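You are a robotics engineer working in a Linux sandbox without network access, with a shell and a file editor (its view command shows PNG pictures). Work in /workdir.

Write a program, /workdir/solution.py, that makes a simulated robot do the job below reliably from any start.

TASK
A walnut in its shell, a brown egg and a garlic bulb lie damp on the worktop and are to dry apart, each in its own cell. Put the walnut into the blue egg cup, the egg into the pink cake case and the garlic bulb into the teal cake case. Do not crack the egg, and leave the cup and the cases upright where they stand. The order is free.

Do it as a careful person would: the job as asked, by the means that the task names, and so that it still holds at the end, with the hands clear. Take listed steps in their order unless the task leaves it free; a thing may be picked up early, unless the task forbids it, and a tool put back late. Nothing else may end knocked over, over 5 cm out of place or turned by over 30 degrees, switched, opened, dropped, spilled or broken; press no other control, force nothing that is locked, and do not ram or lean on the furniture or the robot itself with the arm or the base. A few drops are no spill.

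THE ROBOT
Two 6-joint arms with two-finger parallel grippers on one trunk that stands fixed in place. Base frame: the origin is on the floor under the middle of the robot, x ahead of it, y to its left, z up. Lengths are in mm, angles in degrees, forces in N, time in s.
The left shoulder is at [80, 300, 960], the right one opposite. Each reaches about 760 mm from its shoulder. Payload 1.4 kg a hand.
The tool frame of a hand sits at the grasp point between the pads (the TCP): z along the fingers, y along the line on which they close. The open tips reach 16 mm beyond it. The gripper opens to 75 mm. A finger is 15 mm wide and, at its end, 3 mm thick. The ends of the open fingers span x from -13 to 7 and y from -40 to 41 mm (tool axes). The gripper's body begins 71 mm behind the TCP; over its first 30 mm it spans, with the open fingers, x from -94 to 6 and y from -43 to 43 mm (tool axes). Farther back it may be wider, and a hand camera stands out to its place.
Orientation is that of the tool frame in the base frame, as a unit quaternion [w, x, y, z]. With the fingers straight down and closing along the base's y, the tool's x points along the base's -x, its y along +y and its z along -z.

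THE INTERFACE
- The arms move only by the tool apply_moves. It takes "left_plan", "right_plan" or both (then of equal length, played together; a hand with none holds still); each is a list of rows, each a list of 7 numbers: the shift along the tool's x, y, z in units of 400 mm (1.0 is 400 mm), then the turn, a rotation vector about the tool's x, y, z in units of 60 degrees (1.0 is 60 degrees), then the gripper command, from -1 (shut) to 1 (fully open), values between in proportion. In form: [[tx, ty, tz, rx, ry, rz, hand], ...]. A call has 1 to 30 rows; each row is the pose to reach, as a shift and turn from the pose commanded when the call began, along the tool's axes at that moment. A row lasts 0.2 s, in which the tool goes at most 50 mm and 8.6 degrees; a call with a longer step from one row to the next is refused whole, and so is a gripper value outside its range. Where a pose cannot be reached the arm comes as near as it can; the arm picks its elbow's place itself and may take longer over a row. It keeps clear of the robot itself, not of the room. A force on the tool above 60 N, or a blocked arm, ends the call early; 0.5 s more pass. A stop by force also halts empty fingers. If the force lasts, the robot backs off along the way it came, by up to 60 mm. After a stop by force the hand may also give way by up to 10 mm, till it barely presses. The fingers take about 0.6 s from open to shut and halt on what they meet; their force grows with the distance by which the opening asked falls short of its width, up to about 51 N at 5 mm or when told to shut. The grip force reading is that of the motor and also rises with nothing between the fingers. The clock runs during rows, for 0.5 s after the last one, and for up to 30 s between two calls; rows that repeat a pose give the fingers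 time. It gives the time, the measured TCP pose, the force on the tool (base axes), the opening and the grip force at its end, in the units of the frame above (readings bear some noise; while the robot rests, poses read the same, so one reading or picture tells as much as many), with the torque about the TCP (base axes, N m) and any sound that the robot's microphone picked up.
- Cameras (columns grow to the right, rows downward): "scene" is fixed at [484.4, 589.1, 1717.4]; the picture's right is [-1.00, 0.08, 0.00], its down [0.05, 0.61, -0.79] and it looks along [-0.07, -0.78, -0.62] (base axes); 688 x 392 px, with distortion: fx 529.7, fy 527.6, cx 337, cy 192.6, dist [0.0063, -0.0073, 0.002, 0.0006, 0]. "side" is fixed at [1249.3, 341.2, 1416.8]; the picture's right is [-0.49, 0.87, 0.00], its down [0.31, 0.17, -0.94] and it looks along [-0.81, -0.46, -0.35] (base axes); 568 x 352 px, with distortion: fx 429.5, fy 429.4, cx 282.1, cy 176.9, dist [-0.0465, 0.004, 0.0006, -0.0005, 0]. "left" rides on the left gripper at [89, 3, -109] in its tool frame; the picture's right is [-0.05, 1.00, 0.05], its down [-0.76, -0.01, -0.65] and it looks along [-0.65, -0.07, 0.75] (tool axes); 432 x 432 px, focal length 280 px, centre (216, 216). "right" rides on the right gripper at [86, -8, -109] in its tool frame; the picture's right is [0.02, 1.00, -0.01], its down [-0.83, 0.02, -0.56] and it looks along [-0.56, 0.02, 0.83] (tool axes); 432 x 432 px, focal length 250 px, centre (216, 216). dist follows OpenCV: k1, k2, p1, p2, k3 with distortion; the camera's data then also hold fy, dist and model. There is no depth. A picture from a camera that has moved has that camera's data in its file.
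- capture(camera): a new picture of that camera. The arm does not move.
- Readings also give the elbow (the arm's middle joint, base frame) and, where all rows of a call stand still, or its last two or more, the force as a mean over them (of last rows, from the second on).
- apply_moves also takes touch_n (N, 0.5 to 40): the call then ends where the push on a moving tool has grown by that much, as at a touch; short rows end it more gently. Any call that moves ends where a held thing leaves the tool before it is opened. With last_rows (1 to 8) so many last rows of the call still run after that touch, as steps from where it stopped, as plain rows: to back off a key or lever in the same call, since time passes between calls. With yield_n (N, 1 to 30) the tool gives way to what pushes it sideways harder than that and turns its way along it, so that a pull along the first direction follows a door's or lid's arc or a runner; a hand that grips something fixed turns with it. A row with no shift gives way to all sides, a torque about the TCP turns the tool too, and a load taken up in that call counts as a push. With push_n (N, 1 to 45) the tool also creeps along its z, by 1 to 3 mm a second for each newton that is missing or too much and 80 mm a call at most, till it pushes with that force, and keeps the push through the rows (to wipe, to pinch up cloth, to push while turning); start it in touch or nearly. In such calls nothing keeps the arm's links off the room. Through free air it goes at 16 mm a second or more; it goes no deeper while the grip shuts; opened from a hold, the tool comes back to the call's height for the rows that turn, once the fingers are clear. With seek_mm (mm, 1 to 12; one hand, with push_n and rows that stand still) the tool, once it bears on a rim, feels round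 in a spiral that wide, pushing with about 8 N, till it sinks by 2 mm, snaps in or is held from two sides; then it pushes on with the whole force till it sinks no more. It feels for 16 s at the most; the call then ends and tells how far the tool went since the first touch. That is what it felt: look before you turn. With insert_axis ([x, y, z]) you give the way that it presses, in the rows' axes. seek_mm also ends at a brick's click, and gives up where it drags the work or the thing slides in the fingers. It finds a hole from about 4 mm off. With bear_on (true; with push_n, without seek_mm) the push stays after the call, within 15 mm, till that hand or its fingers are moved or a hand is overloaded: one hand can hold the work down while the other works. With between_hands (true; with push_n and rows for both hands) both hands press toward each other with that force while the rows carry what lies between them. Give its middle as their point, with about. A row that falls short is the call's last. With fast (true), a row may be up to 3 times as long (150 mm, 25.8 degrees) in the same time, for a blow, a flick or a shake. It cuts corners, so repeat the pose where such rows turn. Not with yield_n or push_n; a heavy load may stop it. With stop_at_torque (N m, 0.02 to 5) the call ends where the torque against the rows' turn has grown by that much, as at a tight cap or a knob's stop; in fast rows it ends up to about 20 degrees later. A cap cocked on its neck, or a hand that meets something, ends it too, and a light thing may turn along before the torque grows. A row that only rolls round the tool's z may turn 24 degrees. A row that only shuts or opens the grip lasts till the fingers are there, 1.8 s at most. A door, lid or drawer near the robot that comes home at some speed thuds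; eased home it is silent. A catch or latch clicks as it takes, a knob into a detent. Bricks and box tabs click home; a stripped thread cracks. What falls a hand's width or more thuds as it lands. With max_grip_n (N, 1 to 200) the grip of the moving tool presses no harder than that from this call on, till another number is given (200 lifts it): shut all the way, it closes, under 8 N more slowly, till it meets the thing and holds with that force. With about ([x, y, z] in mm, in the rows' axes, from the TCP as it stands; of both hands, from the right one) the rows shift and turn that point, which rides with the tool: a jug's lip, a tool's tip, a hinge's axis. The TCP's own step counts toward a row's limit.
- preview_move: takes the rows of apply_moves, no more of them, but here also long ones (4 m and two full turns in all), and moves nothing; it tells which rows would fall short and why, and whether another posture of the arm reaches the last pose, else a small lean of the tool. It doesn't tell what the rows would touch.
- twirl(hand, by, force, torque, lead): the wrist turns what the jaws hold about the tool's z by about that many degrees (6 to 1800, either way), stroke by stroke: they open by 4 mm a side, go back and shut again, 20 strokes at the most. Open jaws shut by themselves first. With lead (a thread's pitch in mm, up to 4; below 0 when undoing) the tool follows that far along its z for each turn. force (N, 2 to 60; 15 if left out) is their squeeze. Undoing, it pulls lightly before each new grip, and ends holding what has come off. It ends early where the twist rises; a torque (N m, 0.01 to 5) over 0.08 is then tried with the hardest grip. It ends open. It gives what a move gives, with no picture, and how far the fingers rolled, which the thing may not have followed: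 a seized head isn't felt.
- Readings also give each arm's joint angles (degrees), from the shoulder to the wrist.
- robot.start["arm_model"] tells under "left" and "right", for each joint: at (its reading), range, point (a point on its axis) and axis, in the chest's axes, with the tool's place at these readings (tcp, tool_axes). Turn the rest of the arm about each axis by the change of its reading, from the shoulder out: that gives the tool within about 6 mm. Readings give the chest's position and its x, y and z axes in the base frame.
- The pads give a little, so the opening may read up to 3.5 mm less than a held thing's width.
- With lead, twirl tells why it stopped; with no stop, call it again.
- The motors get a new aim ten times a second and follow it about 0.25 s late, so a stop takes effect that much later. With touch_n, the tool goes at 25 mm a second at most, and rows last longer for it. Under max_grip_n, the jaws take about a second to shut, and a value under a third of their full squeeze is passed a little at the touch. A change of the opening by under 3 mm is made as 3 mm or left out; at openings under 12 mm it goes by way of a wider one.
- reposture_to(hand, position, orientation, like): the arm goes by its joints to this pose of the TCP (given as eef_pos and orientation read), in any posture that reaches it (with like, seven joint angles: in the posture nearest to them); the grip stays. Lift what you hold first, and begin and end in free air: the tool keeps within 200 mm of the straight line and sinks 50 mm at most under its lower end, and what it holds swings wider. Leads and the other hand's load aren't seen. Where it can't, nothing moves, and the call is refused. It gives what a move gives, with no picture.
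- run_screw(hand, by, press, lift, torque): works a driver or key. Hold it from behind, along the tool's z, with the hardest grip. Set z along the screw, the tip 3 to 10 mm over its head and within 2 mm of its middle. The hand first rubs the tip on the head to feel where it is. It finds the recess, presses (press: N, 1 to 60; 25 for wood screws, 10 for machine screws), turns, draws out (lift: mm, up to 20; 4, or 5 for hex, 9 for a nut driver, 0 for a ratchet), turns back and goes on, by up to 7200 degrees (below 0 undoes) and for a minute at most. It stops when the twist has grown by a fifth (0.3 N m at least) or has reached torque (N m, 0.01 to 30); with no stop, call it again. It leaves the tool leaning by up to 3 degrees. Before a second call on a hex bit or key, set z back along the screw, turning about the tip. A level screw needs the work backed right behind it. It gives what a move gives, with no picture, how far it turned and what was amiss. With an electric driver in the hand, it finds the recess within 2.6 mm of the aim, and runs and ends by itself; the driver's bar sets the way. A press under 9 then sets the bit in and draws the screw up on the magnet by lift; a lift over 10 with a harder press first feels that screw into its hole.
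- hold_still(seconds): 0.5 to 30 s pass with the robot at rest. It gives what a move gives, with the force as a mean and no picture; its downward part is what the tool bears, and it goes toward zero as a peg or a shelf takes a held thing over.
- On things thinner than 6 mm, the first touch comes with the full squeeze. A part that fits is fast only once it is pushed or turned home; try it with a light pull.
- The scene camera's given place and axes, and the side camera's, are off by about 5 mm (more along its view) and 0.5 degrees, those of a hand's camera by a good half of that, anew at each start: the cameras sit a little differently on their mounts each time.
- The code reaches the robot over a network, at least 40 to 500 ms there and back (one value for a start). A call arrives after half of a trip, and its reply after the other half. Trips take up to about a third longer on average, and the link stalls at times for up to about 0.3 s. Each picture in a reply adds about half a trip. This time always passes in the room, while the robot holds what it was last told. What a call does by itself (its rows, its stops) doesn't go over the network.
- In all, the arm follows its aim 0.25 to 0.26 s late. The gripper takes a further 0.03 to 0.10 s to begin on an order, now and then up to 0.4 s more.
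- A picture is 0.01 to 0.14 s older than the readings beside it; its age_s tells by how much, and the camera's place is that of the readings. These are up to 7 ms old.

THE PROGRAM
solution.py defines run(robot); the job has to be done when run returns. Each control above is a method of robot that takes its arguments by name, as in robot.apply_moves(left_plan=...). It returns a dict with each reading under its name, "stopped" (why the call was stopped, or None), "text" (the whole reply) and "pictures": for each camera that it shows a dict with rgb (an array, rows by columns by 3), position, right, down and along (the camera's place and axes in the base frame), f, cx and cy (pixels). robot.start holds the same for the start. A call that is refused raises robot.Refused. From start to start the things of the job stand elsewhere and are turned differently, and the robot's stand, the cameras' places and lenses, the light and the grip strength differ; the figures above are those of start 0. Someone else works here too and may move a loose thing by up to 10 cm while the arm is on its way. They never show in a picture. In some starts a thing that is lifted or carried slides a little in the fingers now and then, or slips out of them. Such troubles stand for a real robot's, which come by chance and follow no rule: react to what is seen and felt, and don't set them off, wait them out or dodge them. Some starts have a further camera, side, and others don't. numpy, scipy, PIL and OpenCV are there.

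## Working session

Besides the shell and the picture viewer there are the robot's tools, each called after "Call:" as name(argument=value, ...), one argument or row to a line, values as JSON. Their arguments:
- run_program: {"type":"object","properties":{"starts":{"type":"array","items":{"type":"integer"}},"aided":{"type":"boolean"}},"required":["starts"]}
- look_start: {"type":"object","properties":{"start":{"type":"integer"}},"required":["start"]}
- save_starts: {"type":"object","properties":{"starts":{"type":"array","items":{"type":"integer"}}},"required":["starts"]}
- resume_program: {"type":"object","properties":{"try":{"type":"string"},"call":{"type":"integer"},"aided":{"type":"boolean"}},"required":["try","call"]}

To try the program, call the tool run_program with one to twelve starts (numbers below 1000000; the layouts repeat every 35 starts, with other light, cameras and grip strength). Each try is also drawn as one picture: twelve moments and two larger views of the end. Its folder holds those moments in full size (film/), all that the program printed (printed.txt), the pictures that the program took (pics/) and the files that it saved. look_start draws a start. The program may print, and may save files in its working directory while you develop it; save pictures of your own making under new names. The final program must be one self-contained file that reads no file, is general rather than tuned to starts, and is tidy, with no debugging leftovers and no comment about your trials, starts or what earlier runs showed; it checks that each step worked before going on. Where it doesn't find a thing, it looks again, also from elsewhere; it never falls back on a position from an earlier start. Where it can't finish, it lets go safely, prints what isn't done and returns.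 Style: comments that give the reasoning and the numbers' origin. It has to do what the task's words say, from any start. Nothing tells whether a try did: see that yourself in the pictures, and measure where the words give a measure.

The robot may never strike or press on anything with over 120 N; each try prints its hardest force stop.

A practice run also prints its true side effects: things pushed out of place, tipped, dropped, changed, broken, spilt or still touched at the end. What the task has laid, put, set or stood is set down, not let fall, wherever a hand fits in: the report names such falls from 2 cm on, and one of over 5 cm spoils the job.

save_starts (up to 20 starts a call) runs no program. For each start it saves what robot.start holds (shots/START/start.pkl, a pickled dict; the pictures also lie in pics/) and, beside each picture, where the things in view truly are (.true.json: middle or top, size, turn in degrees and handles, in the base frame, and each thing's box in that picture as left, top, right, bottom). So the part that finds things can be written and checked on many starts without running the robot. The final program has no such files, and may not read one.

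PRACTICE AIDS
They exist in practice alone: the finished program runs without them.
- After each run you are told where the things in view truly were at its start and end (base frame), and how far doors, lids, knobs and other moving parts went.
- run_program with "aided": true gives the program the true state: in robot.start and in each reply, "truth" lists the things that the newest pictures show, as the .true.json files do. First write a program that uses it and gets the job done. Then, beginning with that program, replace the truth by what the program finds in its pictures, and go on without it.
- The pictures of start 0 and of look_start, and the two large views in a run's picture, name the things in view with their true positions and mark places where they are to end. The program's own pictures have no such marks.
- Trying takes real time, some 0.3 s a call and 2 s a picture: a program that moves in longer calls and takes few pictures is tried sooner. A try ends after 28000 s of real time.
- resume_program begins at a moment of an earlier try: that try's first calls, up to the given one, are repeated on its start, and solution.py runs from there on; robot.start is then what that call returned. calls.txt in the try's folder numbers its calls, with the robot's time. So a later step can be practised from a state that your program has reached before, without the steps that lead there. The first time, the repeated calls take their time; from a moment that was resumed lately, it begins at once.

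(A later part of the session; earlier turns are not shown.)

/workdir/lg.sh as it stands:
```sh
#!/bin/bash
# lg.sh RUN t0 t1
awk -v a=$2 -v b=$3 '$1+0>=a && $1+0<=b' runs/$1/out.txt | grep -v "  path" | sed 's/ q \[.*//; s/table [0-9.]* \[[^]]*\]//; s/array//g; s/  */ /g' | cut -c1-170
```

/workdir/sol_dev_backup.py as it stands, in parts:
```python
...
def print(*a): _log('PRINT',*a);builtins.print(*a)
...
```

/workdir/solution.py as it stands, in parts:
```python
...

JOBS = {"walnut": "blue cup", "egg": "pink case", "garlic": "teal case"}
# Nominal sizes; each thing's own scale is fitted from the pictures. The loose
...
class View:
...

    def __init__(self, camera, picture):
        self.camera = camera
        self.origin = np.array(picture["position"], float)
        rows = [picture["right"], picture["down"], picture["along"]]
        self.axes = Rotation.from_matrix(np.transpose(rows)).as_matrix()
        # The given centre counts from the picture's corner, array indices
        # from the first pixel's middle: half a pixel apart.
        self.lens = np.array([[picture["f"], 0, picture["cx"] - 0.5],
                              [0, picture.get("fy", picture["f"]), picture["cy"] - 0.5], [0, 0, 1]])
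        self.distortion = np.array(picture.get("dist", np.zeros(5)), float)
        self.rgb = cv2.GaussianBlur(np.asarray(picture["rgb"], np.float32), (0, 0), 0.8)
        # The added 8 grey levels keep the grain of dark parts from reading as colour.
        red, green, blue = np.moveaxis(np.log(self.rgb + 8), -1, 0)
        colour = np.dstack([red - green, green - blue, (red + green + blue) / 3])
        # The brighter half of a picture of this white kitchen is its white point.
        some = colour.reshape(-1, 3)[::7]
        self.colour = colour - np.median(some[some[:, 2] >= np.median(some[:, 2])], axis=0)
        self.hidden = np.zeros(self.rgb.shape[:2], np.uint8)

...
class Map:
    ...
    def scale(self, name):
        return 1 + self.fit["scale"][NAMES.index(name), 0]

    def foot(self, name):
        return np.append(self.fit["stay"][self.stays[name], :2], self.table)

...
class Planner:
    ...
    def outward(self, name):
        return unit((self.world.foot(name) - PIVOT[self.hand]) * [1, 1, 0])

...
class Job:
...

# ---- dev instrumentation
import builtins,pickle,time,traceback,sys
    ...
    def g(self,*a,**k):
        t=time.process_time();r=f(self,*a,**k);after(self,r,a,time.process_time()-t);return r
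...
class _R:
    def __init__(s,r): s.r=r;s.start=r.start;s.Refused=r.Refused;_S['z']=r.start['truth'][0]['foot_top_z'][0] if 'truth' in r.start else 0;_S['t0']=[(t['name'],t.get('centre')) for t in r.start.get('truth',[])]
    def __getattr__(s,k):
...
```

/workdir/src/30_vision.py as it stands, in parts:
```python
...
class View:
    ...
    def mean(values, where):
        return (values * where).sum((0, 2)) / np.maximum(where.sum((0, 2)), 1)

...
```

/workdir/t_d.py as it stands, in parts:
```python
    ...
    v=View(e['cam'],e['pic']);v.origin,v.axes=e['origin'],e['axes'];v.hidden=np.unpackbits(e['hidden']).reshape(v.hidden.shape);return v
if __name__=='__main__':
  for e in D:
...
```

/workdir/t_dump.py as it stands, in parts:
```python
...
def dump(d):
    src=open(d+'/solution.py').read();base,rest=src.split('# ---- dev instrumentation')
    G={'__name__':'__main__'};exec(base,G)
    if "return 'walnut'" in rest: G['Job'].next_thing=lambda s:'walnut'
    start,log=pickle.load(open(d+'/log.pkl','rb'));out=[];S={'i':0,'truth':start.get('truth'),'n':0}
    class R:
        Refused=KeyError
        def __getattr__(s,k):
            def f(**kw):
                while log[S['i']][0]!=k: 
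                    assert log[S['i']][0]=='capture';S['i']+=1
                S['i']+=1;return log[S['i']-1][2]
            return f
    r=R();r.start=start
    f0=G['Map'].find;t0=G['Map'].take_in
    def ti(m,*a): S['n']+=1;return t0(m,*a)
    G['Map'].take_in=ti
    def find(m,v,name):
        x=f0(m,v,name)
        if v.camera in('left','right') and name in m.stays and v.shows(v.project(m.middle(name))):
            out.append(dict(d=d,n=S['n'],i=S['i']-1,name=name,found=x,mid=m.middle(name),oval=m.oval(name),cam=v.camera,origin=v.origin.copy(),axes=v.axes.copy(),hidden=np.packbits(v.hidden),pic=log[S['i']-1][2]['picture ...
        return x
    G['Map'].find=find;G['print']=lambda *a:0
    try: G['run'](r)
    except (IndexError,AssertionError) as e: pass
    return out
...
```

Call:
run_program(
  starts=[21,22,24,25,27,29,30,33,34,105,106,107],
  aided=true,
)

```text
start 21: the program ran to its end; ended at 156 s after 136 calls; force stops 0; side effects: none; picture: runs/027_start21/film.png
truly, at the start (base frame, mm): walnut middle [636.0, 40.0, 917.0], turned -56.0 degrees; egg cup middle [444.0, 24.0, 927.0], turned 129.0 degrees; egg middle [687.0, -163.0, 923.0], turned 102.0 degrees; silicone cake case middle [430.0, -114.0, 918.0], turned 175.0 degrees; garlic middle [464.0, -245.0, 922.0], turned 42.0 degrees; silicone cake case middle [724.0, -294.0, 918.0], turned 46.0 degrees; dishwasher start button middle [324.0, -400.0, 763.0], slid to -0.0 (shut 0.0, open 2.0); dishwasher program dial middle [294.0, -152.0, 769.0], turned to 0.0 degrees (shut 0.0, open 240.0); checked tea towel middle [308.0, 220.0, 592.0], its own corners [[302.0, 316.0, 346.0], [323.0, 125.0, 338.0], [324.0, 116.0, 522.0], [307.0, 314.0, 520.0]], 4% lying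 open; plug middle [871.0, 228.0, 919.0], turned -49.0 degrees; right sink cupboard door middle [369.0, 337.0, 493.0], turned to 0.0 degrees (shut 0.0, open 80.0); dishwasher door middle [347.0, -233.0, 460.0], turned to -0.0 degrees (shut 0.0, open 88.0)
truly, at the end (base frame, mm): walnut middle [445.0, 24.0, 940.0], turned -35.0 degrees; egg cup middle [444.0, 24.0, 927.0], turned 129.0 degrees; egg middle [428.0, -116.0, 930.0], turned 45.0 degrees; silicone cake case middle [426.0, -118.0, 918.0], turned 171.0 degrees; garlic middle [729.0, -295.0, 926.0], turned 39.0 degrees; silicone cake case middle [725.0, -294.0, 918.0], turned 48.0 degrees; dishwasher start button middle [324.0, -400.0, 763.0], slid to -0.0 (shut 0.0, open 2.0); dishwasher program dial middle [294.0, -152.0, 769.0], turned to 0.0 degrees (shut 0.0, open 240.0)
truly, parts that move: dishwasher start button slides from 0 (shut) to 2 (open) mm: -0 at the start, -0 to -0 on the way, -0 at the end; dishwasher program dial turns from 0 (shut) to 240 (open) degrees: 0 at the start, 0 to 0 on the way, 0 at the end; right sink cupboard door turns from 0 (shut) to 80 (open) degrees: 0 at the start, 0 to 0 on the way, 0 at the end; dishwasher door turns from 0 (shut) to 88 (open) degrees: -0 at the start, -0 to -0 on the way, -0 at the end

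start 22: the program ran to its end; ended at 148 s after 133 calls; force stops 0; side effects: none; picture: runs/027_start22/film.png
truly, at the start (base frame, mm): walnut middle [625.0, -60.0, 918.0], turned 43.0 degrees; egg cup middle [459.0, -7.0, 928.0], turned -132.0 degrees; egg middle [727.0, -176.0, 925.0], turned 83.0 degrees; silicone cake case middle [547.0, -112.0, 920.0], turned -158.0 degrees; garlic middle [560.0, -222.0, 924.0], turned -30.0 degrees; silicone cake case middle [634.0, -312.0, 920.0], turned -13.0 degrees; dishwasher start button middle [349.0, -385.0, 766.0], slid to -0.0 (shut 0.0, open 2.0); dishwasher program dial middle [325.0, -136.0, 772.0], turned to 0.0 degrees (shut 0.0, open 240.0); checked tea towel middle [313.0, 213.0, 594.0], its own corners [[283.0, 306.0, 348.0], [353.0, 127.0, 341.0], [353.0, 115.0, 524.0], [290.0, 304.0, 523.0]], 4% lying open; right sink cupboard door middle [345.0, 340.0, 496.0], turned to 14.8 degrees (shut 0.0, open 80.0); dishwasher door middle [377.0, -218.0, 462.0], turned to -0.0 degrees (shut 0.0, open 88.0)
truly, at the end (base frame, mm): walnut middle [459.0, -7.0, 940.0], turned 25.0 degrees; egg cup middle [459.0, -7.0, 928.0], turned -132.0 degrees; egg middle [552.0, -110.0, 933.0], turned 36.0 degrees; silicone cake case middle [548.0, -110.0, 920.0], turned -160.0 degrees; garlic middle [631.0, -315.0, 928.0], turned -42.0 degrees; silicone cake case middle [634.0, -312.0, 920.0], turned -13.0 degrees; dishwasher start button middle [349.0, -385.0, 766.0], slid to -0.0 (shut 0.0, open 2.0); dishwasher program dial middle [325.0, -136.0, 772.0], turned to 0.0 degrees (shut 0.0, open 240.0); dishwasher power button middle [328.0, -35.0, 766.0], slid to -0.0 (shut 0.0, open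 2.0)
truly, parts that move: dishwasher start button slides from 0 (shut) to 2 (open) mm: -0 at the start, -0 to -0 on the way, -0 at the end; dishwasher program dial turns from 0 (shut) to 240 (open) degrees: 0 at the start, 0 to 0 on the way, 0 at the end; right sink cupboard door turns from 0 (shut) to 80 (open) degrees: 14.8 at the start, 14.8 to 14.8 on the way, 14.8 at the end; dishwasher door turns from 0 (shut) to 88 (open) degrees: -0 at the start, -0 to -0 on the way, -0 at the end; dishwasher power button slides from 0 (shut) to 2 (open) mm: -0 at the start, -0 to -0 on the way, -0 at the end

start 24: the program ran to its end; ended at 149 s after 114 calls; force stops 0; side effects: none; picture: runs/027_start24/film.png
truly, at the start (base frame, mm): walnut middle [586.0, 102.0, 926.0], turned -7.0 degrees; egg cup middle [443.0, -2.0, 936.0], turned -77.0 degrees; egg middle [672.0, 26.0, 931.0], turned 1.0 degrees; silicone cake case middle [501.0, -87.0, 926.0], turned 18.0 degrees; garlic middle [538.0, -245.0, 930.0], turned 62.0 degrees; silicone cake case middle [663.0, -328.0, 926.0], turned 4.0 degrees; dishwasher start button middle [356.0, -358.0, 773.0], slid to -0.0 (shut 0.0, open 2.0); dishwasher program dial middle [326.0, -110.0, 779.0], turned to 0.0 degrees (shut 0.0, open 240.0); checked tea towel middle [340.0, 262.0, 601.0], its own corners [[334.0, 358.0, 355.0], [355.0, 167.0, 347.0], [356.0, 158.0, 531.0], [340.0, 356.0, 529.0]], 4% lying open; right sink cupboard door middle [401.0, 379.0, 502.0], turned to 0.0 degrees (shut 0.0, open 80.0); dishwasher door middle [380.0, -191.0, 469.0], turned to -0.0 degrees (shut 0.0, open 88.0); kettle base middle [322.0, -746.0, 923.0], turned -97.0 degrees
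truly, at the end (base frame, mm): walnut middle [442.0, -2.0, 948.0], turned -91.0 degrees; egg cup middle [443.0, -2.0, 936.0], turned -77.0 degrees; egg middle [506.0, -90.0, 938.0], turned -29.0 degrees; silicone cake case middle [504.0, -89.0, 926.0], turned 16.0 degrees; garlic middle [672.0, -327.0, 932.0], turned 61.0 degrees; silicone cake case middle [670.0, -327.0, 926.0], turned 1.0 degrees; dishwasher start button middle [356.0, -358.0, 773.0], slid to -0.0 (shut 0.0, open 2.0); dishwasher program dial middle [326.0, -110.0, 779.0], turned to 0.0 degrees (shut 0.0, open 240.0); checked tea towel middle [340.0, 262.0, 601.0], its own corners [[334.0, 358.0, 355.0], [355.0, 167.0, 347.0], [356.0, 158.0, 531.0], [340.0, 356.0, 529.0]], 4% lying open
truly, parts that move: dishwasher start button slides from 0 (shut) to 2 (open) mm: -0 at the start, -0 to -0 on the way, -0 at the end; dishwasher program dial turns from 0 (shut) to 240 (open) degrees: 0 at the start, 0 to 0 on the way, 0 at the end; right sink cupboard door turns from 0 (shut) to 80 (open) degrees: 0 at the start, 0 to 0 on the way, 0 at the end; dishwasher door turns from 0 (shut) to 88 (open) degrees: -0 at the start, -0 to -0 on the way, -0 at the end

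start 25: the program ran to its end; ended at 149 s after 129 calls; force stops 0; side effects: none; picture: runs/027_start25/film.png
truly, at the start (base frame, mm): walnut middle [616.0, -40.0, 914.0], turned -26.0 degrees; egg cup middle [568.0, 94.0, 923.0], turned 172.0 degrees; egg middle [596.0, -117.0, 921.0], turned -141.0 degrees; silicone cake case middle [504.0, -71.0, 916.0], turned 39.0 degrees; garlic middle [553.0, -371.0, 920.0], turned 23.0 degrees; silicone cake case middle [777.0, -270.0, 916.0], turned 0.0 degrees; dishwasher start button middle [342.0, -382.0, 762.0], slid to -0.0 (shut 0.0, open 2.0); dishwasher program dial middle [355.0, -132.0, 768.0], turned to 0.0 degrees (shut 0.0, open 240.0); checked tea towel middle [432.0, 232.0, 590.0], its own corners [[442.0, 328.0, 344.0], [430.0, 136.0, 336.0], [429.0, 127.0, 520.0], [447.0, 325.0, 518.0]], 4% lying open; right sink cupboard door middle [512.0, 337.0, 491.0], turned to 0.0 degrees (shut 0.0, open 80.0); dishwasher door middle [394.0, -221.0, 458.0], turned to -0.0 degrees (shut 0.0, open 88.0)
truly, at the end (base frame, mm): walnut middle [568.0, 95.0, 936.0], turned 8.0 degrees; egg cup middle [568.0, 94.0, 923.0], turned 173.0 degrees; egg middle [504.0, -71.0, 928.0], turned -135.0 degrees; silicone cake case middle [506.0, -69.0, 916.0], turned 44.0 degrees; garlic middle [778.0, -274.0, 924.0], turned -16.0 degrees; silicone cake case middle [777.0, -272.0, 916.0], turned 5.0 degrees; dishwasher start button middle [342.0, -382.0, 762.0], slid to -0.0 (shut 0.0, open 2.0); dishwasher program dial middle [355.0, -132.0, 768.0], turned to 0.0 degrees (shut 0.0, open 240.0); dishwasher power button middle [372.0, -33.0, 762.0], slid to -0.0 (shut 0.0, open 2.0)
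truly, parts that move: dishwasher start button slides from 0 (shut) to 2 (open) mm: -0 at the start, -0 to -0 on the way, -0 at the end; dishwasher program dial turns from 0 (shut) to 240 (open) degrees: 0 at the start, 0 to 0 on the way, 0 at the end; right sink cupboard door turns from 0 (shut) to 80 (open) degrees: 0 at the start, 0 to 0 on the way, 0 at the end; dishwasher door turns from 0 (shut) to 88 (open) degrees: -0 at the start, -0 to -0 on the way, -0 at the end; dishwasher power button slides from 0 (shut) to 2 (open) mm: -0 at the start, -0 to -0 on the way, -0 at the end

start 27: the program ran to its end; ended at 109 s after 108 calls; force stops 0; side effects: none; picture: runs/027_start27/film.png
truly, at the start (base frame, mm): walnut middle [201.0, 859.0, 925.0], turned 174.0 degrees; egg cup middle [61.0, 673.0, 935.0], turned -62.0 degrees; egg middle [313.0, 806.0, 932.0], turned -101.0 degrees; silicone cake case middle [289.0, 620.0, 926.0], turned 68.0 degrees; garlic middle [414.0, 582.0, 931.0], turned 173.0 degrees; silicone cake case middle [388.0, 744.0, 926.0], turned -81.0 degrees; dishwasher start button middle [475.0, 435.0, 772.0], slid to -0.0 (shut 0.0, open 2.0); dishwasher program dial middle [225.0, 445.0, 778.0], turned to 0.0 degrees (shut 0.0, open 240.0)
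truly, at the end (base frame, mm): walnut middle [57.0, 671.0, 948.0], turned 151.0 degrees; egg cup middle [59.0, 674.0, 935.0], turned -61.0 degrees; egg middle [283.0, 607.0, 939.0], turned -96.0 degrees; silicone cake case middle [284.0, 610.0, 926.0], turned 83.0 degrees; garlic middle [386.0, 746.0, 935.0], turned -170.0 degrees; silicone cake case middle [388.0, 744.0, 926.0], turned -81.0 degrees; dishwasher program dial middle [225.0, 445.0, 778.0], turned to 0.0 degrees (shut 0.0, open 240.0)
truly, parts that move: dishwasher start button slides from 0 (shut) to 2 (open) mm: -0 at the start, -0 to -0 on the way, -0 at the end; dishwasher program dial turns from 0 (shut) to 240 (open) degrees: 0 at the start, 0 to 0 on the way, 0 at the end

start 29: the program ran to its end; ended at 128 s after 132 calls; force stops 0; side effects: none; picture: runs/027_start29/film.png
truly, at the start (base frame, mm): walnut middle [603.0, -84.0, 918.0], turned 9.0 degrees; egg cup middle [444.0, -4.0, 927.0], turned 68.0 degrees; egg middle [716.0, -109.0, 925.0], turned -52.0 degrees; silicone cake case middle [451.0, -174.0, 920.0], turned -90.0 degrees; garlic middle [515.0, -261.0, 924.0], turned -107.0 degrees; silicone cake case middle [658.0, -252.0, 920.0], turned -44.0 degrees; dishwasher start button middle [311.0, -405.0, 765.0], slid to -0.0 (shut 0.0, open 2.0); dishwasher program dial middle [294.0, -155.0, 771.0], turned to 0.0 degrees (shut 0.0, open 240.0); checked tea towel middle [328.0, 216.0, 594.0], its own corners [[327.0, 312.0, 348.0], [338.0, 120.0, 340.0], [338.0, 111.0, 524.0], [332.0, 309.0, 522.0]], 4% lying open; right sink cupboard door middle [395.0, 329.0, 495.0], turned to 0.0 degrees (shut 0.0, open 80.0); dishwasher door middle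 [343.0, -239.0, 462.0], turned to -0.0 degrees (shut 0.0, open 88.0)
truly, at the end (base frame, mm): walnut middle [445.0, -5.0, 940.0], turned 48.0 degrees; egg cup middle [444.0, -4.0, 927.0], turned 68.0 degrees; egg middle [448.0, -175.0, 935.0], turned -33.0 degrees; silicone cake case middle [448.0, -174.0, 920.0], turned -92.0 degrees; garlic middle [658.0, -250.0, 928.0], turned -117.0 degrees; silicone cake case middle [658.0, -251.0, 920.0], turned -44.0 degrees; dishwasher program dial middle [294.0, -155.0, 771.0], turned to 0.0 degrees (shut 0.0, open 240.0)
truly, parts that move: dishwasher start button slides from 0 (shut) to 2 (open) mm: -0 at the start, -0 to -0 on the way, -0 at the end; dishwasher program dial turns from 0 (shut) to 240 (open) degrees: 0 at the start, 0 to 0 on the way, 0 at the end; right sink cupboard door turns from 0 (shut) to 80 (open) degrees: 0 at the start, 0 to 0 on the way, 0 at the end; dishwasher door turns from 0 (shut) to 88 (open) degrees: -0 at the start, -0 to -0 on the way, -0 at the end

start 30: the program ran to its end; ended at 190 s after 133 calls; force stops 0; side effects: none; picture: runs/027_start30/film.png
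truly, at the start (base frame, mm): walnut middle [567.0, -113.0, 918.0], turned 66.0 degrees; egg cup middle [501.0, -146.0, 927.0], turned 3.0 degrees; egg middle [701.0, -184.0, 924.0], turned 96.0 degrees; silicone cake case middle [411.0, -254.0, 919.0], turned -168.0 degrees; garlic middle [496.0, -409.0, 923.0], turned -92.0 degrees; silicone cake case middle [741.0, -415.0, 919.0], turned 141.0 degrees; dishwasher program dial middle [275.0, -276.0, 771.0], turned to 0.0 degrees (shut 0.0, open 240.0); dishwasher power button middle [274.0, -175.0, 765.0], slid to -0.0 (shut 0.0, open 2.0); plug middle [874.0, 189.0, 920.0], turned -103.0 degrees; checked tea towel middle [282.0, 97.0, 594.0], its own corners [[274.0, 193.0, 348.0], [299.0, 2.0, 340.0], [300.0, -7.0, 524.0], [279.0, 191.0, 522.0]], 4% lying open; right sink cupboard door middle [341.0, 214.0, 495.0], turned to 0.0 degrees (shut 0.0, open 80.0); dishwasher door middle [330.0, -355.0, 462.0], turned to -0.0 degrees (shut 0.0, open 88.0); washing-up liquid middle [913.0, 396.0, 1005.0], turned -77.0 degrees; cold tap middle [822.0, 586.0, 977.0], turned to 0.0 degrees (shut 0.0, open 85.0)
truly, at the end (base frame, mm): walnut middle [501.0, -144.0, 940.0], turned 41.0 degrees; egg cup middle [501.0, -146.0, 927.0], turned 3.0 degrees; egg middle [415.0, -257.0, 932.0], turned 7.0 degrees; silicone cake case middle [413.0, -257.0, 919.0], turned 180.0 degrees; garlic middle [743.0, -417.0, 927.0], turned -83.0 degrees; silicone cake case middle [741.0, -414.0, 919.0], turned 141.0 degrees; dishwasher program dial middle [275.0, -276.0, 771.0], turned to 0.0 degrees (shut 0.0, open 240.0); dishwasher power button middle [274.0, -175.0, 765.0], slid to -0.0 (shut 0.0, open 2.0)
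truly, parts that move: dishwasher program dial turns from 0 (shut) to 240 (open) degrees: 0 at the start, 0 to 0 on the way, 0 at the end; dishwasher power button slides from 0 (shut) to 2 (open) mm: -0 at the start, -0 to -0 on the way, -0 at the end; right sink cupboard door turns from 0 (shut) to 80 (open) degrees: 0 at the start, 0 to 0 on the way, 0 at the end; dishwasher door turns from 0 (shut) to 88 (open) degrees: -0 at the start, -0 to -0 on the way, -0 at the end; cold tap turns from 0 (shut) to 85 (open) degrees: 0 at the start, 0 to 0 on the way, 0 at the end

start 33: the program ran to its end; ended at 117 s after 105 calls; force stops 0; side effects: none; picture: runs/027_start33/film.png
truly, at the start (base frame, mm): walnut middle [546.0, -25.0, 932.0], turned 91.0 degrees; egg cup middle [486.0, 45.0, 941.0], turned 85.0 degrees; egg middle [563.0, -184.0, 938.0], turned -65.0 degrees; silicone cake case middle [433.0, -95.0, 933.0], turned -171.0 degrees; garlic middle [513.0, -292.0, 937.0], turned -142.0 degrees; silicone cake case middle [709.0, -197.0, 933.0], turned -175.0 degrees; dishwasher start button middle [290.0, -333.0, 779.0], slid to -0.0 (shut 0.0, open 2.0); kettle base middle [243.0, -719.0, 929.0], turned -99.0 degrees; dishwasher door middle [320.0, -166.0, 475.0], turned to -0.0 degrees (shut 0.0, open 88.0)
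truly, at the end (base frame, mm): walnut middle [485.0, 47.0, 953.0], turned 91.0 degrees; egg cup middle [487.0, 46.0, 941.0], turned 85.0 degrees; egg middle [433.0, -97.0, 945.0], turned 15.0 degrees; silicone cake case middle [431.0, -97.0, 933.0], turned -169.0 degrees; garlic middle [706.0, -196.0, 939.0], turned -118.0 degrees; silicone cake case middle [708.0, -196.0, 933.0], turned -177.0 degrees; dishwasher start button middle [290.0, -333.0, 779.0], slid to -0.0 (shut 0.0, open 2.0); dishwasher program dial middle [269.0, -84.0, 785.0], turned to 0.0 degrees (shut 0.0, open 240.0); kettle base middle [243.0, -719.0, 929.0], turned -99.0 degrees; kettle lid middle [243.0, -722.0, 1133.0], turned to -0.0 degrees (shut 0.0, open 82.0)
truly, parts that move: dishwasher start button slides from 0 (shut) to 2 (open) mm: -0 at the start, -0 to -0 on the way, -0 at the end; dishwasher door turns from 0 (shut) to 88 (open) degrees: -0 at the start, -0 to -0 on the way, -0 at the end; kettle lid turns from 0 (shut) to 82 (open) degrees: -0 at the start, -0 to -0 on the way, -0 at the end; dishwasher program dial turns from 0 (shut) to 240 (open) degrees: 0 at the start, 0 to 0 on the way, 0 at the end

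start 34: the program ran to its end; ended at 168 s after 139 calls; force stops 0; side effects: none; picture: runs/027_start34/film.png
truly, at the start (base frame, mm): walnut middle [155.0, 903.0, 929.0], turned -50.0 degrees; egg cup middle [30.0, 679.0, 939.0], turned -68.0 degrees; egg middle [364.0, 922.0, 934.0], turned 139.0 degrees; silicone cake case middle [244.0, 633.0, 929.0], turned -18.0 degrees; garlic middle [440.0, 689.0, 934.0], turned -151.0 degrees; silicone cake case middle [331.0, 737.0, 929.0], turned 172.0 degrees; dishwasher program dial middle [286.0, 482.0, 782.0], turned to 0.0 degrees (shut 0.0, open 240.0); dishwasher start button middle [536.0, 481.0, 776.0], slid to -0.0 (shut 0.0, open 2.0)
truly, at the end (base frame, mm): walnut middle [32.0, 678.0, 952.0], turned -62.0 degrees; egg cup middle [30.0, 678.0, 939.0], turned -68.0 degrees; egg middle [244.0, 631.0, 946.0], turned -160.0 degrees; silicone cake case middle [244.0, 631.0, 929.0], turned -25.0 degrees; garlic middle [329.0, 737.0, 936.0], turned -129.0 degrees; silicone cake case middle [331.0, 736.0, 929.0], turned 170.0 degrees; dishwasher program dial middle [286.0, 482.0, 782.0], turned to 0.0 degrees (shut 0.0, open 240.0)
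truly, parts that move: dishwasher program dial turns from 0 (shut) to 240 (open) degrees: 0 at the start, 0 to 0 on the way, 0 at the end; dishwasher start button slides from 0 (shut) to 2 (open) mm: -0 at the start, -0 to -0 on the way, -0 at the end

start 105: the program ran to its end; ended at 120 s after 105 calls; force stops 0; side effects: none; picture: runs/027_start105/film.png
truly, at the start (base frame, mm): walnut middle [640.0, -82.0, 928.0], turned -165.0 degrees; egg cup middle [481.0, -35.0, 938.0], turned -4.0 degrees; egg middle [601.0, -220.0, 935.0], turned 159.0 degrees; silicone cake case middle [506.0, -311.0, 930.0], turned 67.0 degrees; garlic middle [570.0, -513.0, 934.0], turned 40.0 degrees; silicone cake case middle [669.0, -409.0, 930.0], turned -39.0 degrees; dishwasher program dial middle [308.0, -249.0, 781.0], turned to 0.0 degrees (shut 0.0, open 240.0); dishwasher power button middle [324.0, -150.0, 775.0], slid to -0.0 (shut 0.0, open 2.0); checked tea towel middle [380.0, 116.0, 604.0], its own corners [[389.0, 212.0, 358.0], [380.0, 20.0, 350.0], [379.0, 11.0, 534.0], [394.0, 209.0, 532.0]], 4% lying open; right sink cupboard door middle [459.0, 222.0, 505.0], turned to 0.0 degrees (shut 0.0, open 80.0); dishwasher door middle [348.0, -337.0, 472.0], turned to -0.0 degrees (shut 0.0, open 88.0)
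truly, at the end (base frame, mm): walnut middle [481.0, -37.0, 951.0], turned -159.0 degrees; egg cup middle [481.0, -35.0, 938.0], turned -4.0 degrees; egg middle [506.0, -310.0, 947.0], turned 164.0 degrees; silicone cake case middle [506.0, -311.0, 930.0], turned 66.0 degrees; garlic middle [670.0, -408.0, 938.0], turned 46.0 degrees; silicone cake case middle [669.0, -409.0, 930.0], turned -39.0 degrees; dishwasher program dial middle [308.0, -249.0, 781.0], turned to 0.0 degrees (shut 0.0, open 240.0); dishwasher power button middle [324.0, -150.0, 775.0], slid to -0.0 (shut 0.0, open 2.0)
truly, parts that move: dishwasher program dial turns from 0 (shut) to 240 (open) degrees: 0 at the start, 0 to 0 on the way, 0 at the end; dishwasher power button slides from 0 (shut) to 2 (open) mm: -0 at the start, -0 to -0 on the way, -0 at the end; right sink cupboard door turns from 0 (shut) to 80 (open) degrees: 0 at the start, 0 to 0 on the way, 0 at the end; dishwasher door turns from 0 (shut) to 88 (open) degrees: -0 at the start, -0 to -0 on the way, -0 at the end

start 106: the program ran to its end; ended at 204 s after 152 calls; force stops 0; side effects: none; picture: runs/027_start106/film.png
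truly, at the start (base frame, mm): walnut middle [569.0, -223.0, 928.0], turned 37.0 degrees; egg cup middle [523.0, -120.0, 937.0], turned 52.0 degrees; egg middle [699.0, -250.0, 934.0], turned -54.0 degrees; silicone cake case middle [447.0, -221.0, 929.0], turned -178.0 degrees; garlic middle [529.0, -350.0, 933.0], turned 134.0 degrees; silicone cake case middle [545.0, -525.0, 929.0], turned 161.0 degrees; dishwasher program dial middle [278.0, -263.0, 781.0], turned to 0.0 degrees (shut 0.0, open 240.0); dishwasher power button middle [289.0, -163.0, 775.0], slid to -0.0 (shut 0.0, open 2.0); checked tea towel middle [330.0, 106.0, 604.0], its own corners [[334.0, 202.0, 358.0], [336.0, 10.0, 350.0], [335.0, 1.0, 534.0], [339.0, 199.0, 532.0]], 4% lying open; right sink cupboard door middle [403.0, 216.0, 505.0], turned to 0.0 degrees (shut 0.0, open 80.0); dishwasher door middle [323.0, -349.0, 472.0], turned to -0.0 degrees (shut 0.0, open 88.0)
truly, at the end (base frame, mm): walnut middle [524.0, -118.0, 950.0], turned 35.0 degrees; egg cup middle [524.0, -120.0, 937.0], turned 53.0 degrees; egg middle [443.0, -221.0, 941.0], turned -12.0 degrees; silicone cake case middle [440.0, -221.0, 929.0], turned 170.0 degrees; garlic middle [544.0, -522.0, 937.0], turned 117.0 degrees; silicone cake case middle [544.0, -523.0, 929.0], turned 161.0 degrees; dishwasher program dial middle [278.0, -263.0, 781.0], turned to 0.0 degrees (shut 0.0, open 240.0); dishwasher power button middle [289.0, -163.0, 775.0], slid to -0.0 (shut 0.0, open 2.0); dishwasher start button middle [283.0, -513.0, 775.0], slid to -0.0 (shut 0.0, open 2.0)
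truly, parts that move: dishwasher program dial turns from 0 (shut) to 240 (open) degrees: 0 at the start, 0 to 0 on the way, 0 at the end; dishwasher power button slides from 0 (shut) to 2 (open) mm: -0 at the start, -0 to -0 on the way, -0 at the end; right sink cupboard door turns from 0 (shut) to 80 (open) degrees: 0 at the start, 0 to 0 on the way, 0 at the end; dishwasher door turns from 0 (shut) to 88 (open) degrees: -0 at the start, -0 to -0 on the way, -0 at the end; dishwasher start button slides from 0 (shut) to 2 (open) mm: -0 at the start, -0 to -0 on the way, -0 at the end
Setback: the walnut moved as the hand came down.

start 107: the program ran to its end; ended at 146 s after 108 calls; force stops 0; side effects: none; picture: runs/027_start107/film.png
truly, at the start (base frame, mm): walnut middle [630.0, -57.0, 923.0], turned 133.0 degrees; egg cup middle [562.0, 90.0, 932.0], turned -149.0 degrees; egg middle [597.0, -162.0, 930.0], turned -159.0 degrees; silicone cake case middle [411.0, -131.0, 925.0], turned 107.0 degrees; garlic middle [542.0, -346.0, 929.0], turned -128.0 degrees; silicone cake case middle [670.0, -327.0, 925.0], turned 157.0 degrees; dishwasher start button middle [274.0, -357.0, 770.0], slid to -0.0 (shut 0.0, open 2.0); dishwasher program dial middle [255.0, -108.0, 776.0], turned to 0.0 degrees (shut 0.0, open 240.0); dishwasher power button middle [260.0, -7.0, 770.0], slid to -0.0 (shut 0.0, open 2.0); plug middle [883.0, 333.0, 926.0], turned -59.0 degrees; checked tea towel middle [260.0, 249.0, 599.0], its own corners [[240.0, 344.0, 353.0], [292.0, 159.0, 345.0], [291.0, 148.0, 529.0], [247.0, 341.0, 527.0]], 4% lying open; dishwasher door middle [305.0, -191.0, 467.0], turned to -0.0 degrees (shut 0.0, open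 88.0); right sink cupboard door middle [304.0, 372.0, 500.0], turned to 10.6 degrees (shut 0.0, open 80.0)
truly, at the end (base frame, mm): walnut middle [561.0, 89.0, 945.0], turned -175.0 degrees; egg cup middle [561.0, 89.0, 932.0], turned -148.0 degrees; egg middle [408.0, -132.0, 937.0], turned -162.0 degrees; silicone cake case middle [410.0, -130.0, 925.0], turned 109.0 degrees; garlic middle [666.0, -327.0, 932.0], turned -140.0 degrees; silicone cake case middle [668.0, -329.0, 925.0], turned 157.0 degrees; dishwasher program dial middle [255.0, -108.0, 776.0], turned to 0.0 degrees (shut 0.0, open 240.0); dishwasher power button middle [260.0, -7.0, 770.0], slid to -0.0 (shut 0.0, open 2.0); checked tea towel middle [260.0, 249.0, 599.0], its own corners [[240.0, 344.0, 353.0], [292.0, 159.0, 345.0], [291.0, 148.0, 529.0], [247.0, 341.0, 527.0]], 4% lying open
truly, parts that move: dishwasher start button slides from 0 (shut) to 2 (open) mm: -0 at the start, -0 to -0 on the way, -0 at the end; dishwasher program dial turns from 0 (shut) to 240 (open) degrees: 0 at the start, 0 to 0 on the way, 0 at the end; dishwasher power button slides from 0 (shut) to 2 (open) mm: -0 at the start, -0 to -0 on the way, -0 at the end; dishwasher door turns from 0 (shut) to 88 (open) degrees: -0 at the start, -0 to -0 on the way, -0 at the end; right sink cupboard door turns from 0 (shut) to 80 (open) degrees: 10.6 at the start, 10.6 to 10.6 on the way, 10.6 at the end
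```

```bash
cd /workdir && for t in egg walnut garlic; do grep -H "REL $t" runs/027_*/out.txt runs/025_*/out.txt | sed 's/runs.//; s/_start/_/; s/.out.txt:/ /; s/REL//; s/  */ /g; s/\[ /[/g'; done; ./lg.sh 027_start27 0 200 | grep -B14 -A7 "REL egg"; ./lg.sh 027_start106 0 200 | grep -B9 "PRINT"
```

```text
027_105 38 egg true [1. 1. 44.] est-true [-0.6 -0.4 -0.6] first-true [5. -0.3 -1.3]
027_106 150 egg true [7.5 1.6 48. ] est-true [-7.1 -1.1 1.8] first-true [-1.4 -1. -0.2]
027_107 82 egg true [-3.6 -0.5 49. ] est-true [2.8 0.2 -1.2] first-true [2.1 0.2 -1.1]
027_21 148 egg true [3.2 4. 43. ] est-true [-2.8 -3.6 -0.2] first-true [-0.7 -3.5 -1. ]
027_22 102 egg true [4.3 2.6 40. ] est-true [-5.1 -2. 3.7] first-true [0.4 -1.9 2.6]
027_24 139 egg true [5.6 -0.4 45. ] est-true [-5.3 0.3 0.1] first-true [-3.1 0.3 -1. ]
027_25 71 egg true [-2.2 0.1 46. ] est-true [0.9 -0.1 0.7] first-true [-0.3 -0.1 1. ]
027_27 69 egg true [7. -1.2 46. ] est-true [-7.5 1.5 1. ] first-true [3.9 1. -0.5]
027_29 91 egg true [7.9 -1.5 51. ] est-true [-8.4 1.9 4.4] first-true [-6.1 1.7 -0.5]
027_30 181 egg true [1.3 1.8 48. ] est-true [-2.2 -1.6 -0.8] first-true [-2.3 -1.6 -1.4]
027_33 72 egg true [5.4 1.5 44. ] est-true [-6.1 -0.4 1.7] first-true [-1.5 -0.1 1.3]
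027_34 120 egg true [3.5 2. 48. ] est-true [-2.6 -1.9 1.1] first-true [-1.8 -1.9 1.4]
025_121 146 egg true [3.2 -0.1 45. ] est-true [-3.1 0.2 0.1] first-true [-2.2 0.1 0. ]
025_16 123 egg true [0.9 -0.3 40. ] est-true [-0.5 0.3 -0.5] first-true [0.3 0.3 -1.1]
025_51 142 egg true [3.2 -0.1 41. ] est-true [-3.7 1.2 0.6] first-true [-1.4 1.3 -0.7]
025_86 178 egg true [2.5 -2. 35. ] est-true [-1.5 1. 2.8] first-true [-2.3 1.1 3.4]
027_105 111 walnut true [0.5 0.8 57. ] est-true [-1.8 0.1 -0.7] first-true [-3.8 0.1 0.7]
027_106 192 walnut true [2. 2.4 63. ] est-true [-1.6 -1.9 -1.9] first-true [-2.7 -1.9 -1. ]
027_107 127 walnut true [1.2 1.6 53. ] est-true [-1.5 -2. 0.2] first-true [-4.5 -1.9 3.3]
027_21 78 walnut true [-0.6 0.8 63. ] est-true [0.1 -0.4 -1.9] first-true [-3.4 -0.3 -0.1]
027_22 139 walnut true [-0.8 0.6 58. ] est-true [0.1 -0.4 -1.3] first-true [-3.4 -0.3 -2.8]
027_24 87 walnut true [2.8 -0.3 64. ] est-true [-1.9 -0.5 -1. ] first-true [-3.5 -0.4 -0.8]
027_25 140 walnut true [-3.1 2.5 63. ] est-true [-1.5 1.2 -1.9] first-true [-5.6 1.1 -1. ]
027_27 101 walnut true [6. -0. 57.] est-true [-6.4 -0.2 4.4] first-true [-5.2 -0.3 4.9]
027_29 121 walnut true [4. 1.9 58. ] est-true [-3.6 -1.5 2. ] first-true [-8.6 -1.6 3.6]
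027_30 92 walnut true [0.3 0.9 62. ] est-true [-0.9 -2.4 -2.4] first-true [-2.8 -2.4 -1.1]
027_33 108 walnut true [4.7 2.6 62. ] est-true [-4.7 -2.2 1.7] first-true [-3.5 -2.2 1.1]
027_34 158 walnut true [-1.9 1.1 60. ] est-true [0.7 -0.9 -0.5] first-true [-2.1 -0.9 0.9]
027_105 72 garlic true [1. 0.2 47. ] est-true [-1.8 1. -5. ] first-true [-1.8 1.1 -0.5]
027_106 47 garlic true [0.5 1.3 45. ] est-true [-0.5 -1.2 -0.5] first-true [-2.3 -1.2 0. ]
027_107 43 garlic true [1. -0.9 45. ] est-true [-0.7 -0.8 -0.2] first-true [-0.1 -0.8 -0. ]
027_21 40 garlic true [2. -2. 45.] est-true [-1.6 2.2 -3.3] first-true [-2.4 2.2 -1.8]
027_22 66 garlic true [-1. -2. 42.] est-true [-0.2 1.2 0.8] first-true [0.4 1.2 0.9]
027_24 45 garlic true [1. 1. 46.] est-true [-1.3 0.5 -4.6] first-true [-1.8 0.4 -1.8]
027_25 41 garlic true [-9.1 -1.6 45. ] est-true [6.8 1.9 -1.9] first-true [6.1 1.9 -4.2]
027_27 37 garlic true [-0.4 2.2 44. ] est-true [-0.1 -1.3 -0.3] first-true [0.1 -1.3 0.2]
027_29 60 garlic true [-5.3 -3.6 45. ] est-true [5.1 2.8 -0.9] first-true [5.6 2.8 -0.4]
027_30 49 garlic true [-2.8 -1.5 43. ] est-true [2.3 1.6 1.3] first-true [1.7 1.6 -0.5]
027_33 37 garlic true [-1.8 1.3 44. ] est-true [1.5 -1.7 -2. ] first-true [1.4 -1.8 -0.3]
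027_34 79 garlic true [0.8 0.5 43. ] est-true [-0. -0.6 1.4] first-true [-2.1 -0.5 2.3]
025_121 112 garlic true [-0. 5. 47.] est-true [-1. -3. 2.6] first-true [-1.4 -3.1 2.5]
025_16 84 garlic true [-1. 7. 54.] est-true [-3.1 -4.2 -0.9] first-true [-2.5 -4.3 -1.7]
025_51 106 garlic true [2. 6. 52.] est-true [-3. -3.3 -0.1] first-true [-4.5 -3.4 0.8]
025_86 138 garlic true [-0.1 6. 49. ] est-true [-1.9 -2.5 0.8] first-true [-2.1 -2.4 1.1]
61 VIEW 19 left w..... 
61 PLAN release pink case left r 397 [ 4.8 31.9 -0.1 46.6 0.1] slope 0 w 47.5 strain [0.] gaps [31.3 2.5]
61 carry [11 11 11 11 13 11 11 11 11 26 42 43 39] 0.1s
63 travel err [-40.3 67.1 -23.5] egg@249,687,32/4
63 load [2. 0. 1.2] 40.3
63 VIEW 20 left w..p.. 
63 PLAN release pink case left r 394 [-2.7 33.5 0. 46.4 0.3] slope 0 w 47.3 strain [0.] gaps [31.3 2.5]
63 carry [17 24 30 36 41 42 45 43 44 43 43 41 38] 0.1s
66 travel err [-2.5 -0.2 -3.7] egg@287,621,55/7
66 load [ 6.9 0. -3.7] 40.3
66 VIEW 21 left ...p.. egg@286,621,55/7
66 PLAN release pink case left r 395 [-0.2 34. 0. 47.7 0.2] slope 0 w 47.3 strain [0.] gaps [31.4 2.5]
68 settle err [-1.3 -0.9 -2.3] Fz -1.7 egg@292,626,51/8
69 settle err [-0.2 -0.3 -0.8] Fz -0.4 egg@294,626,46/7 case@289,621,16/3
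69 REL egg true [ 7. -1.2 46. ] est-true [-7.5 1.5 1. ] first-true [ 3.9 1. -0.5]
70 fingers (47.3,) 47.3 0.0 tcp [293. 627.7 47.3] egg@283,607,28/20 case@284,610,15/0
71 fingers (44.099999999999994,) 44.2 0.0 tcp [293.1 627.7 47.3] 
73 settle err [ 2.5 1. -3.3] Fz -2.9 
73 VIEW 22 left ...... 
73 FILLED left egg True 1.0
73 PLAN look blue cup left r 375 [ 0.4 28. 13.8 15. 0. 120.6] slope 6 w 75.0 strain [0.] gaps [114.6 79.9]
75 VIEW 23 left .b.... 
57 VIEW 14 right wbe... 
57 PLAN look walnut right r 514 [ -0.4 28. -26.8 15. 0. 122.3] slope 12 w 75.0 strain [0.] gaps [102.6 76.5]
60 VIEW 15 right wbep.. 
60 PLAN grasp walnut right r 514 [ 9.8 31.4 -1.6 -0.9 0. 8.1 11. ] slope 1 w 28.9 strain [0.] gaps [ 3.1 41.3]
62 VIEW 16 right wb.... 
62 PLAN grasp walnut right r 514 [ 8.8 32.3 -1.5 -0.9 0. 8.1 11. ] slope 1 w 28.9 strain [0.] gaps [ 3. 38.8]
65 settle err [-0.7 0.1 1.9] Fz -2.4 lnut@618,-275,14/0
67 settle err [-0.6 -1.4 2.6] Fz -3.0 
67 VIEW 17 right wb.... {'walnut': ([ 613.9, -279.2])} 
67 PRINT Setback: the walnut moved as the hand came down.
```

```bash
cd /workdir && cat > t_rel.py <<'E'
import glob,re,sys,numpy as np
np.set_printoptions(precision=1,suppress=True)
R={}
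for f in sorted(glob.glob('runs/0*/out.txt')):
    if f[5:8]<sys.argv[1]: continue
    for l in open(f):
        if ' REL ' in l and 'first' in l:
            v=[list(map(float,x.split())) for x in re.findall(r'\[([^\]]*)\]',l)]
            if np.abs(v[1]).max()<30: R.setdefault(l.split()[2],[]).append(v)
            if np.abs(np.array(v[1])-v[2])[2]>5 or np.hypot(*v[0][:2])>7: print(f[5:-8],l.strip())
for k,v in R.items():
    v=np.array(v);print(k,len(v),*[f'{n} {v[:,i].mean(0)}+-{v[:,i].std(0)}' for i,n in enumerate(('true','est','first'))])
    d=v[:,1,0]-v[:,2,0];print('  best share',-(d@v[:,2,0])/(d@d), np.polyfit(d,-v[:,2,0],1))
E
python t_rel.py 000
```

```text
013_start16 101 REL garlic true [-1.  3. 49.] est-true [ 0.6 -0.5 -6.9] first-true [ 1.1  1.2 -1.3]
013_start4 40 REL walnut true [ 8.4 -2.  61. ] est-true [-9.   1.2 -3.2] first-true [-7.2  1.3 -2.2]
014_start10 82 REL garlic true [-10.2   2.1  49. ] est-true [7.1 2.5 3.9] first-true [4.9 2.  4.4]
014_start16 48 REL egg true [ 7.3 -0.6 43. ] est-true [-7.2  1.   2.4] first-true [-4.2  0.9  0. ]
019_start13 71 REL walnut true [ 9.3 -1.5 60. ] est-true [-8.9  1.   5.1] first-true [-7.9  1.1  4.9]
019_start18 101 REL egg true [ 7.8  0.8 46. ] est-true [-7.1 -1.1 -1.9] first-true [-3.8 -1.2 -0.7]
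019_start86 126 REL garlic true [-0.  4. 38.] est-true [-2.2 -1.2  3.3] first-true [-2.4 -0.3  8.3]
025_start16 84 REL garlic true [-1.  7. 54.] est-true [-3.1 -4.2 -0.9] first-true [-2.5 -4.3 -1.7]
027_start106 150 REL egg true [ 7.5  1.6 48. ] est-true [-7.1 -1.1  1.8] first-true [-1.4 -1.  -0.2]
027_start25 41 REL garlic true [-9.1 -1.6 45. ] est-true [ 6.8  1.9 -1.9] first-true [ 6.1  1.9 -4.2]
027_start27 69 REL egg true [ 7.  -1.2 46. ] est-true [-7.5  1.5  1. ] first-true [ 3.9  1.  -0.5]
027_start29 91 REL egg true [ 7.9 -1.5 51. ] est-true [-8.4  1.9  4.4] first-true [-6.1  1.7 -0.5]
garlic 43 true [-1.9  0.5 45.3]+-[2.9 2.5 2.9] est [ 1.2  0.1 -1.1]+-[2.9 1.8 2.6] first [ 1.   0.1 -0.1]+-[2.8 1.8 2.2]
  best share -0.022064056939501704 [ 0.3 -1.1]
egg 42 true [ 2.5  0.2 43.8]+-[2.9 1.3 3.5] est [-2.8 -0.   0.4]+-[2.7 1.2 1.8] first [-1.1 -0.   0.5]+-[2.6 1.2 1.6]
  best share 0.17201133897329138 [0.5 1.9]
walnut 35 true [ 1.8  0.8 60.7]+-[3.5 1.5 3.3] est [-2.2 -0.4 -0.3]+-[3.4 1.2 2.3] first [-3.1 -0.4 -0.3]+-[2.9 1.2 2.5]
  best share 0.6106671622375023 [0.3 2.8]
```

```bash
cd /workdir && cat > rp.py <<'E'
import sys,pickle,copy,glob,os,re,numpy as np
np.set_printoptions(precision=1,suppress=True,linewidth=200)
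ORD=['walnut','blue cup','egg','pink case','garlic','teal case']
def replay(d,hook):
    src=open(d+'/solution.py').read();base,rest=src.split('# ---- dev instrumentation')
    G={'__name__':'__main__'};exec(base,G)
    start,log=pickle.load(open(d+'/log.pkl','rb'));S={'i':0,'t':0,'T':dict(zip(ORD,start.get('truth',[])))}
    class R:
        Refused=KeyError
        def __getattr__(s,k):
            def f(**kw):
                while log[S['i']][0]!=k: 
                    assert log[S['i']][0]=='capture';S['i']+=1
                S['i']+=1;S['t']=log[S['i']-1][2].get('time',S['t']);return log[S['i']-1][2]
            return f
    r=R();r.start=start;G['print']=lambda *a:0
    def before(cls,name,g):
        f=getattr(G[cls],name)
        def h(*a,**k): g(*a);return f(*a,**k)
        setattr(G[cls],name,h)
    hook(G,S,before)
    try: G['run'](r)
    except (IndexError,AssertionError) as e: pass
E
cat > t_dec.py <<'E'
from rp import *
def one(d):
    out=[]
    def hook(G,S,before):
        W={}
        before('Job','pick',lambda j,a,t:W.update(j=j,a=a))
        def li(l,name,*a):
            m=W['j'].world;W['d']=(m.foot(name)-S['T'][name]['centre'])@W['a'].plan.outward(name)
        before('Load','__init__',li)
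        def lg(a):
            m=a.world;n=a.load.name;c=G['JOBS'][n]
            if n in m.placed:
                l=[l for l in open(d+'/out.txt') if ' REL '+n in l][-1];f=float(re.findall(r'\[([^\]]*)\]',l)[2].split()[0])
                out.append((n,d[9:],W['d'],(m.foot(c)-S['T'][c]['centre'])@a.plan.outward(c),f,100*m.scale(n)-100,100*m.scale(c)-100,m.table-S['T'][c]['foot_top_z'][0],S['T'][n]['size'],S['T'][c]['size']))
        before('Arm','let_go',lg)
    replay(d,hook);return out
if __name__=='__main__':
    from multiprocessing import Pool
    for o in sorted(sum(Pool(2).map(one,sorted(glob.glob('runs/'+sys.argv[1]+'*'))),[])): print(*o[:2],np.array(o[2:8]),*[[int(x) for x in s] for s in o[8:]])
E
OMP_NUM_THREADS=1 python t_dec.py 027
```

```text
egg start105 [ 3.6 -0.6  5.   0.6  1.3 -1. ] [55, 42, 41] [65, 65, 31]
egg start106 [-54.6   1.1  -1.4  -0.6   0.1  -0.5] [53, 41, 39] [62, 62, 29]
egg start107 [-3.2 -5.1  2.1 -0.3  2.4  1.9] [55, 42, 41] [64, 64, 30]
egg start21 [-63.1   4.4  -0.7  -1.1   1.1  -0.2] [55, 42, 41] [64, 64, 30]
egg start22 [-94.3  -2.1   0.4  -0.    0.3  -0.5] [54, 41, 40] [63, 63, 30]
egg start24 [ 0.2  2.8 -3.1  0.7 -2.   1.7] [53, 41, 39] [62, 62, 29]
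egg start25 [-4.5 -7.8 -0.3  1.4  3.9 -3.9] [56, 43, 41] [65, 65, 31]
egg start27 [ 3.7  1.2  3.9 -1.9  1.3 -4. ] [55, 42, 40] [64, 64, 30]
egg start29 [-166.1   -8.6   -6.1    1.     3.9    1.2] [55, 42, 41] [65, 65, 31]
egg start30 [-85.2  -7.1  -2.3   1.5   0.8  -1.9] [53, 41, 40] [63, 63, 30]
egg start33 [-4.1 -2.7 -1.5  0.8  1.3  1.6] [54, 41, 40] [64, 64, 30]
egg start34 [-124.2    6.5   -1.8   -1.4   -1.3   -2.6] [53, 41, 39] [63, 63, 29]
garlic start105 [-4.1 -1.8 -1.8  1.5 -0.8 -1. ] [43, 41, 39] [65, 65, 31]
garlic start106 [-2.  -0.5 -2.3 -1.6 -3.2 -3.2] [42, 40, 38] [62, 62, 29]
garlic start107 [-5.9 -5.9 -0.1  1.7 -0.6  3. ] [43, 41, 39] [64, 64, 30]
garlic start21 [ 1.   3.1 -2.4  0.7 -1.8 -1.4] [43, 41, 39] [64, 64, 30]
garlic start22 [-3.6 -3.9  0.4 -0.8 -1.  -2.1] [42, 40, 38] [63, 63, 30]
garlic start24 [-0.8 -0.4 -1.8 -2.1 -3.9 -2.5] [42, 40, 38] [62, 62, 29]
garlic start25 [ 19.8 -11.9   6.1   2.   -0.2  -7. ] [44, 41, 40] [65, 65, 31]
garlic start27 [ 0.2  0.   0.1 -1.6 -1.  -1. ] [43, 41, 39] [64, 64, 30]
garlic start29 [-5.6 -5.2  5.6  2.5  0.  -0.6] [43, 41, 39] [65, 65, 31]
garlic start30 [-4.9 -7.6  1.7  0.8 -3.9 -2. ] [42, 40, 38] [63, 63, 30]
garlic start33 [-5.8 -5.5  1.4  1.9 -1.4 -1.6] [42, 40, 39] [64, 64, 30]
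garlic start34 [-56.3   5.2  -2.1  -3.6  -3.5  -3.3] [42, 40, 38] [63, 63, 29]
walnut start105 [48.8  2.2 -3.8  0.5  1.4 -1.1] [34, 28, 28] [47, 47, 47]
walnut start106 [46.7  1.5 -2.7  0.6 -1.2 -0.1] [33, 27, 27] [45, 45, 46]
walnut start107 [-5.  -2.6 -4.5 -0.7 -2.1  1. ] [32, 27, 27] [45, 45, 45]
walnut start21 [-4.4 -3.7 -3.4  2.9  3.2 -1. ] [35, 29, 29] [48, 48, 48]
walnut start22 [-3.3 -0.4 -3.4 -0.9 -1.4 -0.3] [32, 27, 27] [45, 45, 46]
walnut start24 [-0.6  1.1 -3.5  3.5  2.2  0.8] [35, 29, 29] [48, 48, 48]
walnut start25 [-42.1  -5.6  -5.6  -3.7  -3.1  -3.1] [33, 27, 27] [45, 45, 46]
walnut start27 [-3.   2.4 -5.2  2.2  3.2 -3.8] [33, 28, 28] [46, 46, 47]
walnut start29 [-10.9  -5.9  -8.6  -0.9  -1.8   1.1] [32, 27, 27] [45, 45, 45]
walnut start30 [-6.8 -5.4 -2.8  2.2 -0.5 -2.8] [32, 27, 27] [45, 45, 45]
walnut start33 [-2.2  0.8 -3.5 -0.1 -1.   0.8] [33, 27, 27] [45, 45, 46]
walnut start34 [ 3.2  3.2 -2.1  2.4  4.5 -2. ] [35, 29, 29] [48, 48, 48]
```

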